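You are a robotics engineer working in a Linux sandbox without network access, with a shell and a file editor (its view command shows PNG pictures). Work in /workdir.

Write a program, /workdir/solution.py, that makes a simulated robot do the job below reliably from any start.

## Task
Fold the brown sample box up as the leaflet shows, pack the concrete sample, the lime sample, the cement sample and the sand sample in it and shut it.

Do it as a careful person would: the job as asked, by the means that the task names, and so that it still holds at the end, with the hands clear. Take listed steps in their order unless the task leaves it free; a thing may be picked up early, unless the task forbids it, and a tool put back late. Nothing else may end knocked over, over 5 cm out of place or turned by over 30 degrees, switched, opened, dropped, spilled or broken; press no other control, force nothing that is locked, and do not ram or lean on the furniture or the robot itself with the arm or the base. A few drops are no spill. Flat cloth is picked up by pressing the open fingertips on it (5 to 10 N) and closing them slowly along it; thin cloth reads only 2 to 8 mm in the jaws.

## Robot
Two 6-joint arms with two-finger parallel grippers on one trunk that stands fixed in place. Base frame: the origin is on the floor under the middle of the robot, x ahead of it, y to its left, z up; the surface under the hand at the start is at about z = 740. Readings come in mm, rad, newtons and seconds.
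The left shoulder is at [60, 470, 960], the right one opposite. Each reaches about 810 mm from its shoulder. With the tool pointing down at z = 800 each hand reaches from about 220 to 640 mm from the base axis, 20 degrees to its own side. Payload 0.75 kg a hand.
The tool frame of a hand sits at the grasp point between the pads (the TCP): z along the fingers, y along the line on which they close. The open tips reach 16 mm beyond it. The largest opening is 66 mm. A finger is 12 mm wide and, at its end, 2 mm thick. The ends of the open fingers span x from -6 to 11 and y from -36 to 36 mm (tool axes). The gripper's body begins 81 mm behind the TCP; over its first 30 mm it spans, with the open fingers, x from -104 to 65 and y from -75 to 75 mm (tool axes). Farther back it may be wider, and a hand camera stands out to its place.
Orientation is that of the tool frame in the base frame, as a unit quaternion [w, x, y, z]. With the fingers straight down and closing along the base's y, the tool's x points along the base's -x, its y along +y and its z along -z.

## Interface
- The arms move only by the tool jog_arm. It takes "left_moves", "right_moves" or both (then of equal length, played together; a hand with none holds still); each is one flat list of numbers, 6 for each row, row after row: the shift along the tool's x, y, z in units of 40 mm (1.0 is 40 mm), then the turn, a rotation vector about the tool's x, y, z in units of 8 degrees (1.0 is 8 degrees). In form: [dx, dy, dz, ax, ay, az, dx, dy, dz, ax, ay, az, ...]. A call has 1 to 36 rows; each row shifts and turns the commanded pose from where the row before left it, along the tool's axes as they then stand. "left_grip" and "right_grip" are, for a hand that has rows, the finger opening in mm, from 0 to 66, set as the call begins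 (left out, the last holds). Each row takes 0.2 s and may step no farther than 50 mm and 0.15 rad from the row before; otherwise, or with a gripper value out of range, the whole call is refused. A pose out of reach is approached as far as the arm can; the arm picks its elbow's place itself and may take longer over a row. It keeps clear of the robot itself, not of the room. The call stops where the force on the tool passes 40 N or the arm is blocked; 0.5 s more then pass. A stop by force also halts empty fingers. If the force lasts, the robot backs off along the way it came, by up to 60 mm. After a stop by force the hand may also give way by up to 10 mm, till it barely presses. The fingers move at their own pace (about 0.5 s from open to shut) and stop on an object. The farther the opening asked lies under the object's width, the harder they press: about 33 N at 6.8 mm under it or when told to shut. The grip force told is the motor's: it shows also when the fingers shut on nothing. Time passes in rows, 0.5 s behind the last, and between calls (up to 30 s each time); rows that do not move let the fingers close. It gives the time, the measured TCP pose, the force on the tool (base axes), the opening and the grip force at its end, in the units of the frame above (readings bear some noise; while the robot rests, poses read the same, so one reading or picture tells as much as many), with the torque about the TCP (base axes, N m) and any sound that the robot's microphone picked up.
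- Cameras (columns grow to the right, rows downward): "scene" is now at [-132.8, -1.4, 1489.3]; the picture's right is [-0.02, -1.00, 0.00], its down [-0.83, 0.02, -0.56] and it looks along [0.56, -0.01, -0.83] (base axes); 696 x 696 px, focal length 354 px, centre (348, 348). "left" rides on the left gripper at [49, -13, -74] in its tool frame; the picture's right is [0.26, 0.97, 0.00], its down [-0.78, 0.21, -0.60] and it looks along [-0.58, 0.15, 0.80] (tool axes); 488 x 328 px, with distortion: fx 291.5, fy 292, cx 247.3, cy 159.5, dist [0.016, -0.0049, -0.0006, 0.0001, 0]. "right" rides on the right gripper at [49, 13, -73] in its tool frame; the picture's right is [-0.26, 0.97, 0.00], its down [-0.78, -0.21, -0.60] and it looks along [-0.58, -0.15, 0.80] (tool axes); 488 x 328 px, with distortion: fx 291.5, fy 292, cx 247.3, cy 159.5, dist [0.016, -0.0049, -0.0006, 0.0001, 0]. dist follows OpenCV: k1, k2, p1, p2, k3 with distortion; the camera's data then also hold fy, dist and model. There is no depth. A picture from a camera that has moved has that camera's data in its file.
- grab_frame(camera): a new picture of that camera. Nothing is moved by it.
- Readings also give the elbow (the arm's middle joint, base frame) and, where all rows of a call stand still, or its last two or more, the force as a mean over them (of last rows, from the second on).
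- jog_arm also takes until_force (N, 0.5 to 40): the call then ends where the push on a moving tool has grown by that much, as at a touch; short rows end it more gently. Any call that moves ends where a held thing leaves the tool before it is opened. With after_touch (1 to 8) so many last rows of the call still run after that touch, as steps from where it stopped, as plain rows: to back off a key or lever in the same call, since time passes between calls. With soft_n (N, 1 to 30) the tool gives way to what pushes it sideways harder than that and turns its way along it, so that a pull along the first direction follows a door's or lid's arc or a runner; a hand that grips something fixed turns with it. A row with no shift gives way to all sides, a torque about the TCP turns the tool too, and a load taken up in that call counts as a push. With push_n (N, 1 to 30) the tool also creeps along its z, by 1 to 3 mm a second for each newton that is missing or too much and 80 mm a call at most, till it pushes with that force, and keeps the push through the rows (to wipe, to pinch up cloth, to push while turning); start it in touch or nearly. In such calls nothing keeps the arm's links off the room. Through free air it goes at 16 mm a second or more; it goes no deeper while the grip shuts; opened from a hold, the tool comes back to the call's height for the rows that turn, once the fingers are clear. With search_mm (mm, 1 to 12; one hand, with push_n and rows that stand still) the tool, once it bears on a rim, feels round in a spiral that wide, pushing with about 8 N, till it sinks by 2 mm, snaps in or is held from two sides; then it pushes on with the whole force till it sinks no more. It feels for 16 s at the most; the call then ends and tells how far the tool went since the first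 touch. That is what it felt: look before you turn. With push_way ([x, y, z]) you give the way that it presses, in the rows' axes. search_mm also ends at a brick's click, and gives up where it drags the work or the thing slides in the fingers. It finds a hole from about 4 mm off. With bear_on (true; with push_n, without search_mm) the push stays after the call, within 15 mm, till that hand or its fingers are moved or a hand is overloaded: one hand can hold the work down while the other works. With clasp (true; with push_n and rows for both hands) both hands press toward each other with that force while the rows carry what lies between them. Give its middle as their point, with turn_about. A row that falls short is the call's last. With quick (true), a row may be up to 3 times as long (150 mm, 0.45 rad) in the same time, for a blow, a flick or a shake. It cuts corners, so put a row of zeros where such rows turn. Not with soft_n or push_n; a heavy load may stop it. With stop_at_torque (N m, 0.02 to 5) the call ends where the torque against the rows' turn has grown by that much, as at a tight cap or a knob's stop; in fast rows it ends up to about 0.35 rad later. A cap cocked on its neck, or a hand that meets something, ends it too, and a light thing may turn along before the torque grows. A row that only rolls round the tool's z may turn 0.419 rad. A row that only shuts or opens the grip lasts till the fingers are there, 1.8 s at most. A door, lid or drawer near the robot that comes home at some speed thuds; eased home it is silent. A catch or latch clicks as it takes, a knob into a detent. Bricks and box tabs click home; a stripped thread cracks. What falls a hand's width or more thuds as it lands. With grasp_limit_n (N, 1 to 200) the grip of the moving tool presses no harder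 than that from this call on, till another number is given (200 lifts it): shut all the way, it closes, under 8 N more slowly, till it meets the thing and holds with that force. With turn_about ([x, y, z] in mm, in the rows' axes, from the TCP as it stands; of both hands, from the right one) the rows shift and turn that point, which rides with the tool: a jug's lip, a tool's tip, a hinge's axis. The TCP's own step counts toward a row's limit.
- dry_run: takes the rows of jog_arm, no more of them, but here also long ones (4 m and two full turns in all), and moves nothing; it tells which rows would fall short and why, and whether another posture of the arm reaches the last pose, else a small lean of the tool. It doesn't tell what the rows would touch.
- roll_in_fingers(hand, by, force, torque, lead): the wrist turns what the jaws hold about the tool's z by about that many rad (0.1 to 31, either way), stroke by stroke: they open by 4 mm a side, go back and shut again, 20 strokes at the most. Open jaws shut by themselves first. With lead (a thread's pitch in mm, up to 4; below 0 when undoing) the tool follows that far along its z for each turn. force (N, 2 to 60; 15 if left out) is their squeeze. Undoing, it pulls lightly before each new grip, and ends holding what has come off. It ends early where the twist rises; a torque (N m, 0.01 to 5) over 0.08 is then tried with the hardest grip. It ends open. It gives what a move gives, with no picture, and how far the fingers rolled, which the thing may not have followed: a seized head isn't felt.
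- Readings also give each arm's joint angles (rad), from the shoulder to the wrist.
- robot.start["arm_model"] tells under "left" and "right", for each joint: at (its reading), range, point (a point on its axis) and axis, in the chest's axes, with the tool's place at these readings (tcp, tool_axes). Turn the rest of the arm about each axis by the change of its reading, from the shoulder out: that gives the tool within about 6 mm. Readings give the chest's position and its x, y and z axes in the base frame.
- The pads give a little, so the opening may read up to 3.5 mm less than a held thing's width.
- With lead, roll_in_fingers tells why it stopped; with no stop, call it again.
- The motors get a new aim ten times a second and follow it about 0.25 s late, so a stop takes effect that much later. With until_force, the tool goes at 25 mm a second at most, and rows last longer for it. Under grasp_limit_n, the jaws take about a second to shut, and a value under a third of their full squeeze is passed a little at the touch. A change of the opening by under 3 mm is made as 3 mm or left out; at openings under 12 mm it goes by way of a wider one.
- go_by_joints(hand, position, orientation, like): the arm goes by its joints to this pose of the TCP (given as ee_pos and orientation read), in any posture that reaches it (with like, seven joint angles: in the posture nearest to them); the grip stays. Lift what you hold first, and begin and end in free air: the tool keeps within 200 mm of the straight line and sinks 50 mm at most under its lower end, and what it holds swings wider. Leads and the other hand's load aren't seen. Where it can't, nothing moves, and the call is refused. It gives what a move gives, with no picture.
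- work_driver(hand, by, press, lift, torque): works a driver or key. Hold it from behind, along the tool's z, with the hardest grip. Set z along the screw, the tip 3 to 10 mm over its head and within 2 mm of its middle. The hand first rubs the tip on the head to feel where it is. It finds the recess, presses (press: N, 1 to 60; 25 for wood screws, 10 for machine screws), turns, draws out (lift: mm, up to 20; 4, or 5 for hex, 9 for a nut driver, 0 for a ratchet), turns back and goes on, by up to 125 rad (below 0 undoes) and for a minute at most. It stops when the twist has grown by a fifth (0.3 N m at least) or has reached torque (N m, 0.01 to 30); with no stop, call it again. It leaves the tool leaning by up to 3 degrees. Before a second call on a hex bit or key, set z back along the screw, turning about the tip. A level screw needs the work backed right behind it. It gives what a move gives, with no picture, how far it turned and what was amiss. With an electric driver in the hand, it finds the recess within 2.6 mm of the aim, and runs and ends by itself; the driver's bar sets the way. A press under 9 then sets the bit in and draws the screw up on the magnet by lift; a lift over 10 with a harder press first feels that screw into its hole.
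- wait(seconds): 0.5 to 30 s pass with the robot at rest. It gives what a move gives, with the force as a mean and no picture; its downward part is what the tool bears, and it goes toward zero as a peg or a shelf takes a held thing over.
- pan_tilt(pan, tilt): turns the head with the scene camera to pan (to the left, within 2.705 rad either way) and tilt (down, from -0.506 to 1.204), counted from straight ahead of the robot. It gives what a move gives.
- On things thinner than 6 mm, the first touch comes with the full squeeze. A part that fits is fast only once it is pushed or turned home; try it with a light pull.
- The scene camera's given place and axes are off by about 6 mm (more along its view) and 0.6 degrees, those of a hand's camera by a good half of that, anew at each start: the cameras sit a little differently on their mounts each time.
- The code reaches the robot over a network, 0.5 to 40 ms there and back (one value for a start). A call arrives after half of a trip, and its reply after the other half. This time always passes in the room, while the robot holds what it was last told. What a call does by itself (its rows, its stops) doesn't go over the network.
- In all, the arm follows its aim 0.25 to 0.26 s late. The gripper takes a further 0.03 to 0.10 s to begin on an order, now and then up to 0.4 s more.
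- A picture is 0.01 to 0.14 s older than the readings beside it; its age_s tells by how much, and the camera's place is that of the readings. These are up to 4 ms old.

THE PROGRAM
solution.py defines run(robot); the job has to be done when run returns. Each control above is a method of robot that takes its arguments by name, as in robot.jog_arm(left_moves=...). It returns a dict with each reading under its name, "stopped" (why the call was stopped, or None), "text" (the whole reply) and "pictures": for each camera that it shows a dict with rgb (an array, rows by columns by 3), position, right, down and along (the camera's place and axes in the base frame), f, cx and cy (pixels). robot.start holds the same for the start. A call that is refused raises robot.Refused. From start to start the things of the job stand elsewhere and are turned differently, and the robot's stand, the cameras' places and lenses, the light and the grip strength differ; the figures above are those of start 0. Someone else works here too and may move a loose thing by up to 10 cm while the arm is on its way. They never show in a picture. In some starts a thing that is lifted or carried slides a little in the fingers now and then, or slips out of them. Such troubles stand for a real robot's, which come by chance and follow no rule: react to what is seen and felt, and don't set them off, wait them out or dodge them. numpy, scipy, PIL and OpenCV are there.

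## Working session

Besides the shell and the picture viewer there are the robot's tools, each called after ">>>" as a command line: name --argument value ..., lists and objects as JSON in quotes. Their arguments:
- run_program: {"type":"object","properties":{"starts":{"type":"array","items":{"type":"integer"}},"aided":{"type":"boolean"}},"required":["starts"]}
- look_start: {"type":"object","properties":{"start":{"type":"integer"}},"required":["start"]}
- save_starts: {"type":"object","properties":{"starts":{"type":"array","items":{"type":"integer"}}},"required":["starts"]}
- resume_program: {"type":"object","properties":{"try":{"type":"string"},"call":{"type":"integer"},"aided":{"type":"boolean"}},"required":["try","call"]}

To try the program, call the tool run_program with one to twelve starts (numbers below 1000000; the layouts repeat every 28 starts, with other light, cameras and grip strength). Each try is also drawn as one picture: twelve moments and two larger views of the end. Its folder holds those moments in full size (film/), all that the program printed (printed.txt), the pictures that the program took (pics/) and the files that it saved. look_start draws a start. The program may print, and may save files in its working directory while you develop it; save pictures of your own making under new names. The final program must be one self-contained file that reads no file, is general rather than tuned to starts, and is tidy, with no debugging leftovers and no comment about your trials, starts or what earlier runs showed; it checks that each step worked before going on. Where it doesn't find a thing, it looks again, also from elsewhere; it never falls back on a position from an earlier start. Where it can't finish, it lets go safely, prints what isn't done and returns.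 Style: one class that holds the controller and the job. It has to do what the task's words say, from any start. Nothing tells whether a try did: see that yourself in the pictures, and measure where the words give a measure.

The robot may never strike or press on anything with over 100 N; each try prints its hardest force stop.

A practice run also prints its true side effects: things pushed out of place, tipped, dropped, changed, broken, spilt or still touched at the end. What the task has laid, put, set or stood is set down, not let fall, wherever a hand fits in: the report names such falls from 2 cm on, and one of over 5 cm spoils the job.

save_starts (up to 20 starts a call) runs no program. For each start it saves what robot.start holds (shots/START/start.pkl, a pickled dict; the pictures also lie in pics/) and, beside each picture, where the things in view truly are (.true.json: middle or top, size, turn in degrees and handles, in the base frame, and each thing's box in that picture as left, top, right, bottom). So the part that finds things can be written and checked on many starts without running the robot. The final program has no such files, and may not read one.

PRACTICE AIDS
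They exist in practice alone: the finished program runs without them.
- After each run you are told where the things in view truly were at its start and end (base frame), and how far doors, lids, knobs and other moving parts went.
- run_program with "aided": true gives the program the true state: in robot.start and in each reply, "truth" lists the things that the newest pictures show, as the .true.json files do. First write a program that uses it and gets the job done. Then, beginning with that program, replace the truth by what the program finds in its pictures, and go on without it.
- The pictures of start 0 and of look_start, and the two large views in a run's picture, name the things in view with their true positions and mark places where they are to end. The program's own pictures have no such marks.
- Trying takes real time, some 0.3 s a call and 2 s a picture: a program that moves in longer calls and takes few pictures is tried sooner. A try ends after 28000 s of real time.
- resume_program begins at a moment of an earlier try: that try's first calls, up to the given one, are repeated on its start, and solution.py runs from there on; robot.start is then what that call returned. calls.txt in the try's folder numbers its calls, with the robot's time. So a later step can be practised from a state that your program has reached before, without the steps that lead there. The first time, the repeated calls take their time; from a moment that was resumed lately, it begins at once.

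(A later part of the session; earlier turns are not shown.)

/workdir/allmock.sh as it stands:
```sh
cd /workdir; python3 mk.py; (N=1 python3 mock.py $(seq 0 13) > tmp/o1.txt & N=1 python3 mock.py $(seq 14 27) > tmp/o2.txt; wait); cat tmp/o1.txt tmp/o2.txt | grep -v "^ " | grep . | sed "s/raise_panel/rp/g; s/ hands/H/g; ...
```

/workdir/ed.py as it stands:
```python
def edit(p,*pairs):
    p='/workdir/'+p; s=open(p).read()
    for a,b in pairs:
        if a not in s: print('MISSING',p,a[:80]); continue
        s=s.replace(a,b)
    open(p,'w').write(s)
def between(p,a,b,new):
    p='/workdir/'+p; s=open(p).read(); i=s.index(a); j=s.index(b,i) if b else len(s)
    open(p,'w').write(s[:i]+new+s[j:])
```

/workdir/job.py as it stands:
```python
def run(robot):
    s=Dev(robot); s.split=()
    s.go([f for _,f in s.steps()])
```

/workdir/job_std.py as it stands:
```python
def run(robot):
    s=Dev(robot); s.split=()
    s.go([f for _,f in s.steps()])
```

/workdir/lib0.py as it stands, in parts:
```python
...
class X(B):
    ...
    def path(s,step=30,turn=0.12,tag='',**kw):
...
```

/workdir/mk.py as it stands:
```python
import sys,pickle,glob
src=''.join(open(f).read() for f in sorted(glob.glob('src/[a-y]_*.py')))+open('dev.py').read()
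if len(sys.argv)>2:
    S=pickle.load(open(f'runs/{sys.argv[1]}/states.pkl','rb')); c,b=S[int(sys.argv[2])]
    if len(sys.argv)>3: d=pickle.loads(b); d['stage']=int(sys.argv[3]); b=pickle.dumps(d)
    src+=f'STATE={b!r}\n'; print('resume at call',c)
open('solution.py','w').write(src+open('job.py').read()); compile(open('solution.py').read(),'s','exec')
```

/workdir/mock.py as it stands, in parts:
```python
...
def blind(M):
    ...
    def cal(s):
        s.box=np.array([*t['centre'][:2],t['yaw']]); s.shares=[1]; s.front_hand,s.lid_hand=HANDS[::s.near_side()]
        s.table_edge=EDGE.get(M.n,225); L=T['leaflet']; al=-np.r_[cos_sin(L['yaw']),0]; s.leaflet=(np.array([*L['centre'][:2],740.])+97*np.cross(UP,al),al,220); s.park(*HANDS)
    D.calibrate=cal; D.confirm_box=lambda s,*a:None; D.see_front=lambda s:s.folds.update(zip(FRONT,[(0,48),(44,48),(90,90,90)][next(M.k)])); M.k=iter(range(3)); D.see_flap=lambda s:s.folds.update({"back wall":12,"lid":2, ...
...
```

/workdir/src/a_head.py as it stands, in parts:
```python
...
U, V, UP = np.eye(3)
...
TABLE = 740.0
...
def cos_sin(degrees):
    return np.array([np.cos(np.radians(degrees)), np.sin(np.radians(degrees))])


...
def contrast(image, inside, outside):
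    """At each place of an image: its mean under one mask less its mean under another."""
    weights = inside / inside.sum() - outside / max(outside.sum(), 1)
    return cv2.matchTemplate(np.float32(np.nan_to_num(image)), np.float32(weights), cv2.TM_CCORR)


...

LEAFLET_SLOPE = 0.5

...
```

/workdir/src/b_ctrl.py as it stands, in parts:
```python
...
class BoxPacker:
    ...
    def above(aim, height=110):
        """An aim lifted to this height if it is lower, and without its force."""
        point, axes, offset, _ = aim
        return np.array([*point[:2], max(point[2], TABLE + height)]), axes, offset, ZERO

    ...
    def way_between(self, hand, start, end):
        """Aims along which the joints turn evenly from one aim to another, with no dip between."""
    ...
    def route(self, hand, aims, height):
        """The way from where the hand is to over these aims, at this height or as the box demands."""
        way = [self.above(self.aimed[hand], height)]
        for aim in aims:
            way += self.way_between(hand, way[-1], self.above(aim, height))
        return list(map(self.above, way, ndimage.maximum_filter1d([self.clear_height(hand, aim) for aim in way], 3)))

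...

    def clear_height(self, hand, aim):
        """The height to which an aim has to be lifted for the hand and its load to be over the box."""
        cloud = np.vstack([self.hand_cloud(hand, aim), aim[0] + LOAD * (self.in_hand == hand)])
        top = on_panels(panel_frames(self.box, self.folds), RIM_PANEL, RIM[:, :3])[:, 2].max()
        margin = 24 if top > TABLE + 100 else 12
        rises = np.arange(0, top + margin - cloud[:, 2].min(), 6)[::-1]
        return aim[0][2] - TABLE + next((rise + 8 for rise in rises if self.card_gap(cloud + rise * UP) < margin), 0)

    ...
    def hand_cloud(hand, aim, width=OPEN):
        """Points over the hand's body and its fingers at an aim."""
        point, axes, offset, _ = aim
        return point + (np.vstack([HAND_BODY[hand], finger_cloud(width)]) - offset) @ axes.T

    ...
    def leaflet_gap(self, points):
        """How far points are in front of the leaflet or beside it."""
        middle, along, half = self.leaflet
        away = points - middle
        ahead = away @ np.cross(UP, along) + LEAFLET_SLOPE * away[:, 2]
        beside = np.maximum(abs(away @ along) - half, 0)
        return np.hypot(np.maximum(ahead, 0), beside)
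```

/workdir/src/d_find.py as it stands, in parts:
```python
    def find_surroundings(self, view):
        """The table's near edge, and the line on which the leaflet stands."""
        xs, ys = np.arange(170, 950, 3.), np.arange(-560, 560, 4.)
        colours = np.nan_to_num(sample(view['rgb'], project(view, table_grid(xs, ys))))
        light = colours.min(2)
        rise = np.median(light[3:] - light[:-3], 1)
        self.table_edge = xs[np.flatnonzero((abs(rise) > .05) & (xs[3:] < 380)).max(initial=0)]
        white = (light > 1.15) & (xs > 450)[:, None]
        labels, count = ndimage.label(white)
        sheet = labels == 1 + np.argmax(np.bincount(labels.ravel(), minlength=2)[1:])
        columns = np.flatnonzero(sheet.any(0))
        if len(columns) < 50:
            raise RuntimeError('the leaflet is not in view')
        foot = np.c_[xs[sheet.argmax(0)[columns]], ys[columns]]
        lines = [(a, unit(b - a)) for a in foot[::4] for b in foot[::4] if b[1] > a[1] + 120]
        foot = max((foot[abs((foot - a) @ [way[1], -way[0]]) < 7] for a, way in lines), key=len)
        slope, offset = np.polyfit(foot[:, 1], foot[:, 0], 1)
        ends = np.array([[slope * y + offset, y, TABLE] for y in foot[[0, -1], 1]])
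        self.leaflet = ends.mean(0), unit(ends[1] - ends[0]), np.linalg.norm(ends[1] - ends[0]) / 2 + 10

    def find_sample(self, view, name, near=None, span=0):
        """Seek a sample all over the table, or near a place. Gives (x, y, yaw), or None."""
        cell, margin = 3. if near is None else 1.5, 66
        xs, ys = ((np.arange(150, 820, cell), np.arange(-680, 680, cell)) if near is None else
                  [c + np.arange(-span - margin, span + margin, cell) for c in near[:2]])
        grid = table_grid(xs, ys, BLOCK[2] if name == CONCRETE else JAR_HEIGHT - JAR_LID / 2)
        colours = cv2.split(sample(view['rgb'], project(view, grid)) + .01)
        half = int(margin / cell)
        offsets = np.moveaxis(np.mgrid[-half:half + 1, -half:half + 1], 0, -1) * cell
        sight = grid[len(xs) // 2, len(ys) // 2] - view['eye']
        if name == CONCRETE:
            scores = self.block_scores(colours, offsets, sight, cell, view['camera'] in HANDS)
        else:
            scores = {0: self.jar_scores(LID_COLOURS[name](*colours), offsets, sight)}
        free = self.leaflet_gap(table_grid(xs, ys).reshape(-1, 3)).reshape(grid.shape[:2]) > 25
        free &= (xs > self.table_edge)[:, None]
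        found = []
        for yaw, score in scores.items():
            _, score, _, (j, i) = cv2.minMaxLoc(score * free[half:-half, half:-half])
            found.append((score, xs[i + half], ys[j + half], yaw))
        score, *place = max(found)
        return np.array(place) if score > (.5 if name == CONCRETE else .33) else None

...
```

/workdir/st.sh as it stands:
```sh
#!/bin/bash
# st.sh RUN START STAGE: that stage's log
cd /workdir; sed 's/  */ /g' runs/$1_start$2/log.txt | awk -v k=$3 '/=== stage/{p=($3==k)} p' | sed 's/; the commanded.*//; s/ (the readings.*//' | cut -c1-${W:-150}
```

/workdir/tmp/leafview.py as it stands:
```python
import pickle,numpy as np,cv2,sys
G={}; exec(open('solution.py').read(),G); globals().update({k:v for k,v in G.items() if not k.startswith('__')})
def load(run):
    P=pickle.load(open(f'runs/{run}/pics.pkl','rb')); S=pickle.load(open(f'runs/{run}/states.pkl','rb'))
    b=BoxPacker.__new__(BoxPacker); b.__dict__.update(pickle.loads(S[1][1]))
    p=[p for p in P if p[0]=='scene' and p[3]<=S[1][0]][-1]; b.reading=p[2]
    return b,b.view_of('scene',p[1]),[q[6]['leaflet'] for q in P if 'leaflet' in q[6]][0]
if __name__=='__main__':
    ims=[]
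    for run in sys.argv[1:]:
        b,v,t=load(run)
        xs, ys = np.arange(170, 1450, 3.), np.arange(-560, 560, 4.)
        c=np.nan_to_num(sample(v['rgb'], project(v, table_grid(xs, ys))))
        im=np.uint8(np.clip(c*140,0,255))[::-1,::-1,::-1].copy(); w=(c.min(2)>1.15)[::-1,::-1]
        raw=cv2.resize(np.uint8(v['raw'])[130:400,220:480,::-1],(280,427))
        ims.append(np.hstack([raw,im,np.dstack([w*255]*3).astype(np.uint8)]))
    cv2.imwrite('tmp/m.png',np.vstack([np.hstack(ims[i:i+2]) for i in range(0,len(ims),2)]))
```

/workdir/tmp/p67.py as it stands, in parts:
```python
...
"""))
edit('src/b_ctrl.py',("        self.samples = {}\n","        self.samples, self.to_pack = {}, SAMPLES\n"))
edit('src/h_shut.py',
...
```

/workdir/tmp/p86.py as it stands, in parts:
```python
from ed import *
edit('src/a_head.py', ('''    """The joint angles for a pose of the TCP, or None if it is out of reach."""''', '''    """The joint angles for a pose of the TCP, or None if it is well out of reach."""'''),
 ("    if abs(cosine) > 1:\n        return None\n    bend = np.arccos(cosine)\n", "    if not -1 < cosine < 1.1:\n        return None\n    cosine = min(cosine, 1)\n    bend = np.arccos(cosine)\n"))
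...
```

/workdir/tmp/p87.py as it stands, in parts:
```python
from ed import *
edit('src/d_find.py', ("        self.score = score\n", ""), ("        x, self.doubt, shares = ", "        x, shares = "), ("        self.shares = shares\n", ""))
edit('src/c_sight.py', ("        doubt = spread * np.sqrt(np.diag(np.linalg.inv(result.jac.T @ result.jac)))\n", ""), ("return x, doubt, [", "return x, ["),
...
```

View /workdir/tmp/m.png

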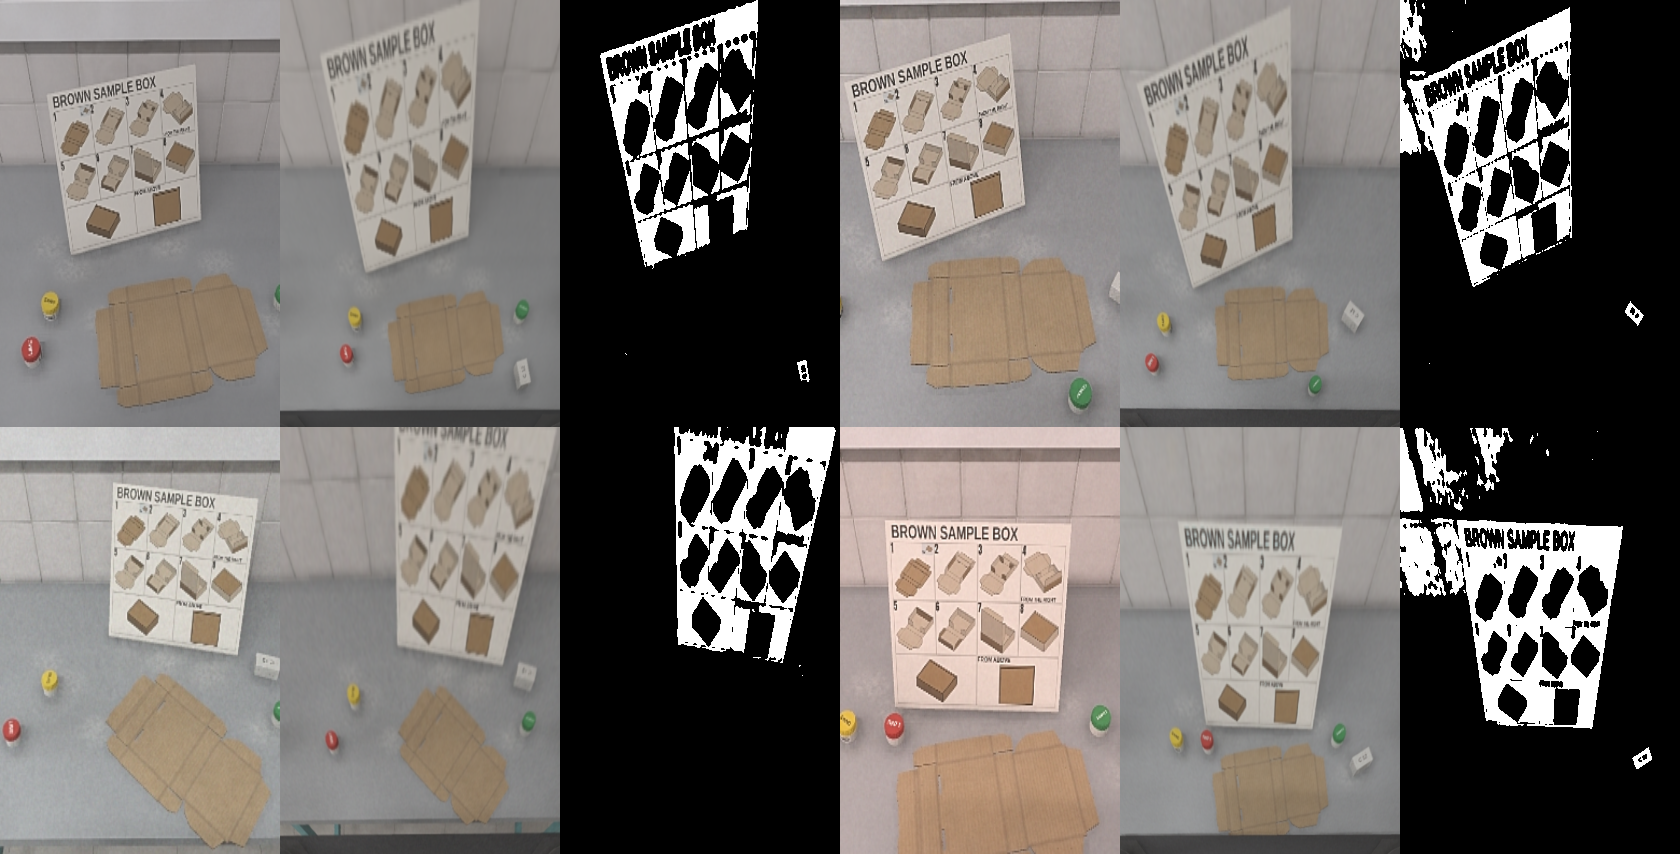

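```bash
cd /workdir && cat > tmp/p89.py <<'E'
from ed import *
between('src/d_find.py',"        white = (light > 1.15)","    def find_sample(self",'''        light = np.where(xs[:, None] > 400, np.clip(light, .95, 1.25), 1)
        offsets, found = np.moveaxis(np.mgrid[-40:41, -64:65], 0, -1) * [3, 4], []
        for yaw in range(-28, 29):
            behind, along = offsets @ cos_sin(yaw), abs(offsets @ cos_sin(yaw + 90)) - LEAFLET_WIDTH / 2
            margin = (behind > 0) & (behind < 24) & (along < 0)
            _, score, _, (j, i) = cv2.minMaxLoc(contrast(light, margin, (abs(behind) < 24) & (along < 30) & ~margin))
            found.append((score, xs[i + 40], ys[j + 64], yaw))
        score, x, y, yaw = max(found)
        self.leaflet_score = score
        if score < .04:
            raise RuntimeError('the leaflet is not in view')
        self.leaflet = np.array([x, y, TABLE]), np.r_[cos_sin(yaw + 90), 0]

''')
edit('src/a_head.py',("LEAFLET_SLOPE = 0.5","LEAFLET_WIDTH, LEAFLET_SLOPE = 420.0, 0.5"))
edit('src/b_ctrl.py',("        middle, along, half = self.leaflet\n","        middle, along = self.leaflet\n"),("abs(away @ along) - half, 0)","abs(away @ along) - LEAFLET_WIDTH / 2 - 10, 0)"),
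('''        """The way from where the hand is to over these aims, at this height or as the box demands."""
        way = [self.above(self.aimed[hand], height)]
        for aim in aims:
            way += self.way_between(hand, way[-1], self.above(aim, height))
''','''        """The way from where the hand is to over these aims: round the leaflet, and at this height or as
        the box demands."""
        way = [self.above(self.aimed[hand], height)]
        for aim in aims:
            way += self.way_between(hand, way[-1], self.above(aim, height))
        if self.leaflet and any(shifts := ndimage.maximum_filter1d([self.detour(hand, aim) for aim in way], 3)):
            way = [way[0], *((aim[0] - shift * U, *aim[1:]) for aim, shift in zip(way, shifts)), way[-1]]
'''),
('''    def clear_height(self, hand, aim):''','''    def detour(self, hand, aim):
        """How far an aim has to be drawn towards the robot for the hand to pass the leaflet."""
        cloud = self.hand_cloud(hand, aim)
        return next((shift for shift in range(0, 200, 10) if self.leaflet_gap(cloud - shift * U).min() > 35), 0)

    def clear_height(self, hand, aim):'''))
edit('mock.py',("L=T['leaflet'];","L=json.load(open('/workdir/tmp/leaf.json'))[str(M.n)]; s.table_edge=L['edge']; L=L['leaflet'];"),("+97*np.cross(UP,al),al,220);","+82*np.cross(UP,al),al);"))
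E
cat ed.py; PYTHONPATH=. python3 tmp/p89.py && python3 mk.py && sed -n 1,22p src/d_find.py && cat > tmp/leaftest.py <<'E'
import sys,glob; sys.path.insert(0,'tmp')
from leafview import *
import time
seen=set(); out=[]
for d in sorted(glob.glob('runs/0[4-9]*_start*'),reverse=True):
    n=int(d.split('start')[1])
    if n in seen: continue
    try: b,v,t=load(d[5:])
    except Exception as e: continue
    seen.add(n); t0=time.time()
    b.find_surroundings(v); m,a=b.leaflet
    al=-np.r_[np.cos(np.radians(t['yaw'])),np.sin(np.radians(t['yaw']))]; foot=np.array(t['centre'][:2])+97*np.array([-al[1],al[0]])
    out.append(f"{n}:{(m[:2]-foot).round().astype(int)} {np.degrees(np.arctan2(a[1],a[0]))-180-t['yaw']:.0f} {b.leaflet_score:.2f}")
print(' | '.join(out),time.time()-t0)
E
python3 tmp/leaftest.py
```

```text
def edit(p,*pairs):
    p='/workdir/'+p; s=open(p).read()
    for a,b in pairs:
        if a not in s: print('MISSING',p,a[:80]); continue
        s=s.replace(a,b)
    open(p,'w').write(s)
def between(p,a,b,new):
    p='/workdir/'+p; s=open(p).read(); i=s.index(a); j=s.index(b,i) if b else len(s)
    open(p,'w').write(s[:i]+new+s[j:])
    def find_surroundings(self, view):
        """The table's near edge, and the line on which the leaflet stands."""
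        xs, ys = np.arange(170, 950, 3.), np.arange(-560, 560, 4.)
        colours = np.nan_to_num(sample(view['rgb'], project(view, table_grid(xs, ys))))
        light = colours.min(2)
        rise = np.median(light[3:] - light[:-3], 1)
        self.table_edge = xs[np.flatnonzero((abs(rise) > .05) & (xs[3:] < 380)).max(initial=0)]
        light = np.where(xs[:, None] > 400, np.clip(light, .95, 1.25), 1)
        offsets, found = np.moveaxis(np.mgrid[-40:41, -64:65], 0, -1) * [3, 4], []
        for yaw in range(-28, 29):
            behind, along = offsets @ cos_sin(yaw), abs(offsets @ cos_sin(yaw + 90)) - LEAFLET_WIDTH / 2
            margin = (behind > 0) & (behind < 24) & (along < 0)
            _, score, _, (j, i) = cv2.minMaxLoc(contrast(light, margin, (abs(behind) < 24) & (along < 30) & ~margin))
            found.append((score, xs[i + 40], ys[j + 64], yaw))
        score, x, y, yaw = max(found)
        self.leaflet_score = score
        if score < .04:
            raise RuntimeError('the leaflet is not in view')
        self.leaflet = np.array([x, y, TABLE]), np.r_[cos_sin(yaw + 90), 0]

    def find_sample(self, view, name, near=None, span=0):
        """Seek a sample all over the table, or near a place. Gives (x, y, yaw), or None."""
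74:[20 -1] 1 0.17 | 73:[18  3] 0 0.19 | 69:[16 -4] -1 0.22 | 64:[10  7] -1 0.18 | 60:[13  0] 0 0.16 | 58:[ 5 -3] -1 0.16 | 57:[15  5] 0 0.19 | 55:[19  1] -1 0.20 | 54:[14  3] 0 0.21 | 53:[8 3] 0 0.19 | 52:[13 -2] 0 0.14 | 37:[ 9 -7] 0 0.19 | 51:[11  3] 0 0.21 | 50:[12 -2] 0 0.16 | 49:[11  2] 0 0.22 | 48:[16  2] 0 0.21 | 47:[10 -4] 0 0.16 | 46:[17  3] 1 0.19 | 45:[18 -1] 1 0.23 | 44:[10 -4] 0 0.17 | 43:[4 0] -1 0.20 | 40:[15  1] 0 0.17 | 34:[9 2] 0 0.15 | 42:[9 4] 0 0.20 | 39:[11 -4] 0 0.22 | 38:[ 7 -4] 0 0.22 | 36:[10  7] -1 0.18 | 35:[12  0] 0 0.20 | 33:[10  6] 0 0.23 | 32:[10  4] 0 0.16 | 31:[11  4] 0 0.18 | 30:[5 1] -1 0.18 | 29:[15  1] 0 0.20 | 28:[6 3] 1 0.21 | 9:[ 9 -8] 0 0.22 | 6:[9 6] 0 0.16 | 27:[16  1] 0 0.15 | 26:[17 -5] 0 0.19 | 25:[8 7] 0 0.18 | 24:[13  3] 0 0.15 | 22:[12 -2] 0 0.15 | 20:[13 -6] -1 0.22 | 19:[10  0] 0 0.18 | 16:[ 13 -12] 0 0.18 | 15:[4 0] -1 0.20 | 8:[10  7] -1 0.18 | 3:[11  4] 0 0.19 | 14:[12 12] 0 0.22 | 13:[16  0] 0 0.23 | 12:[15  1] 0 0.17 | 11:[ 8 -8] 0 0.21 | 4:[10  0] 0 0.16 | 23:[11 -1] 0 0.22 | 2:[5 1] -1 0.18 | 10:[10 -4] 0 0.22 | 1:[12 -3] 0 0.20 | 7:[12  0] 0 0.21 | 5:[ 7 10] 0 0.21 | 21:[ 8 -2] 0 0.22 | 0:[9 7] 0 0.21 0.6589007377624512
```

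```bash
cd /workdir && sed -i '/self.leaflet_score = score/d; s/if score < .04:/if score < .06:/' src/d_find.py && time bash allmock.sh
```

```text
0 {} |1 {4fold_ear LEAF: 16} |2 {} |3 {} |4 {} |5 {} |6 {} |7 {} |8 {} |9 {} |10 {} |11 {} |12 {} |13 {} |14 {} |15 {} |16 {} |17 {} |18 {} |19 {} |20 {} |21 {} |22 {} |23 {} |24 {} |25 {} |26 {} |27 {} |real	2m8.682s
user	4m12.185s
sys	0m0.284s
```

```bash
cd /workdir && W=170 ./st.sh 087 52 6 | head -70
```

```text
=== stage 6 after call 522
track ['scene'] 0.97 [ 413.3 64.6 -182.3] 
track ['scene'] 0.92 [ 413.3 64.7 -182.2] 
[1000] bear_down l(-34,165,3)e(1,-2,0)w0F(1,1,22) box(412,67,178.0,t0) 
track ['scene'] 1.03 [ 412.5 65.7 -182.3] 
[1009] swing_edge r(132,186,3)e(2,3,4)F(5,6,27) 
[1011] swing_edge r(102,179,27)e(0,0,0) l(-32,160,22)e(0,0,0)w0 box(411,67,177.0,t0) stopped in row 5 (right hand): the force on the tool passed its limit at 41 N
TROUBLE swing_edge < raise_panel < fold_wing RuntimeError('stopped in row 5 (right hand): the force on the tool passed its limit at 41 N
[1012] let_go r(100,184,14)e(0,2,-3) 
[1013] let_go r(104,183,29)e(1,1,-2) 
[1014] let_go r(105,184,33)e(1,3,-3) 
[1016] let_go r(112,183,128)e(3,2,-2) 
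[1017] let_go l(-33,167,7)e(0,0,-5)w0 box(410,69,177.0,t0) 
[1018] let_go l(-32,154,16)e(0,-2,-8)w0 box(410,70,177.0,t0) 
[1020] let_go l(-30,152,20)e(1,-1,-7)w0 
[1022] let_go l(-29,140,124)e(-1,0,-6)w0 
track ['scene'] 0.99 [ 410.7 69. -182.6] 
track ['scene', 'right'] 0.99 [ 411.2 69.2 -182.4] 
track ['scene', 'right'] 0.99 [ 411.3 69.3 -182.5] ('wing', 1)=-0 
track ['scene'] 0.98 [ 410.7 69. -182.5] 
track ['scene'] 0.99 [ 410.6 69. -182.5] 
track ['scene'] 0.99 [ 410.6 69. -182.5] 
[1048] bear_down l(-36,163,4)e(-2,-3,1)w0F(-10,12,19) box(409,73,177.0,t0) 
track ['scene'] 1.02 [ 409.1 71.9 -182.5] 
travel box(409,74,177.0,t0) 
[1057] swing_edge r(127,181,3)e(-3,-2,4)F(2,3,18) 
[1058] swing_edge r(123,181,4)e(0,-2,5)F(26,8,20) l(-36,164,4)e(1,-5,1)w0F(-5,-2,20) box(407,76,177.0,t0) 
[1061] swing_edge r(110,190,15)e(-2,7,-10)F(17,1,-6) box(403,77,-178.0,t0) W+=18 
[1062] raise_panel r(129,186,37)e(-3,3,-3) l(-42,159,4)e(-6,-10,1)w0F(2,-4,25) W+=6 
track ['right', 'scene'] 1.03 [ 405.3 76. -178.3] 
track ['right', 'scene'] 1.01 [ 404.6 76.2 -177.9] ('wing', 1)=4 
[1081] swing_edge r(128,179,4)e(-1,-4,5)F(5,7,14) 
[1083] swing_edge r(122,181,4)e(-1,-2,5)F(27,8,17) l(-34,166,3)e(-7,-9,0)w0F(-13,3,20) 
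[1085] swing_edge r(103,184,26)e(-9,1,4)F(10,-3,0) W+=62 
[1087] raise_panel r(132,184,43)e(0,1,3) l(-34,166,3)e(-6,-9,0)w0F(1,-3,25) box(400,76,-177.0,t0) W+=41 
track ['right', 'scene'] 1.03 [ 401.4 75.2 -177.1] 
track ['right', 'scene'] 1.02 [ 401.2 75.1 -176.9] ('wing', 1)=41 
[1105] swing_edge r(119,183,11)e(-2,0,1) 
[1107] swing_edge r(108,184,12)e(-4,1,2)F(6,6,2) l(-35,166,4)e(-7,-9,1)w0F(-2,-3,24) W+=45 
[1108] swing_edge r(92,187,19)e(-8,4,0)F(6,1,-7) W+=77 
[1109] lead r(92,187,19)e(-3,4,-4)F(0,-9,-10) W+=79 
[1110] lead r(87,187,21)e(-2,4,-4)F(2,-7,-9) W+=95 
[1111] lead r(78,186,30)e(-5,3,5)F(3,-2,-4) W+=115 
[1112] lead r(71,186,28)e(-6,3,5)F(3,0,3) W+=128 
[1113] lead r(65,185,22)e(-7,2,2)F(-1,-1,7) W+=146 
[1114] lead r(70,185,14)e(2,2,-1)F(1,4,8) W+=157 
[1115] lead r(68,184,9)e(4,1,1)F(4,11,20) W+=172 
[1116] lead r(68,183,10)e(4,0,1)F(8,15,24) 
[1117] raise_panel r(44,181,38)e(0,0,0) stopped in row 1 (right hand): the force on the tool passed its limit at 40 N
TROUBLE raise_panel < fold_wing RuntimeError('stopped in row 1 (right hand): the force on the tool passed its limit at 40 N
[1118] let_go r(40,183,27)e(0,0,0) W+=157 
[1119] let_go r(49,184,38)e(3,1,-4) W+=118 
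[1121] let_go r(50,185,42)e(2,2,-4) W+=109 
[1122] let_go r(57,184,128)e(1,1,-2) W+=96 
[1124] let_go l(-33,167,8)e(1,-1,-4)w0 box(399,78,-177.0,t0) 
[1125] let_go l(-32,156,15)e(2,-1,-8)w0 box(398,79,-177.0,t0) 
[1126] let_go l(-34,152,19)e(0,-2,-8)w0 
[1128] let_go l(-35,139,123)e(-1,-1,-7)w0 
track ['scene'] 0.93 [ 402.6 78.5 -177.9] 
track ['scene', 'right'] 0.92 [ 401.5 78.7 -177.4] 
track ['scene', 'right'] 0.99 [ 400.9 78.6 -177.6] ('wing', 1)=95 
track ['scene'] 0.99 [ 401.6 78.5 -177.8] 
track ['scene'] 0.98 [ 401.7 78.5 -177.8] 
track ['scene'] 1.01 [ 401.7 78.4 -177.9] 
settle box(398,80,-177.0,t0) 
[1154] bear_down l(-38,163,4)e(-3,-3,1)w0F(-4,9,20) 
track ['scene'] 1.00 [ 399.2 79.2 -177.3] 
[1162] swing_edge r(109,181,20)e(0,-2,1) 
[1164] swing_edge r(98,184,21)e(-2,1,2)F(4,5,1) l(-38,164,3)e(-2,-3,1)w0F(-8,9,18) box(398,81,-177.0,t0) 
[1165] swing_edge r(86,191,21)e(-14,8,2)F(3,2,1) W+=99 
```

```bash
cd /workdir && cp job_std.py job.py && python3 mk.py
```

```text
(no output)
```

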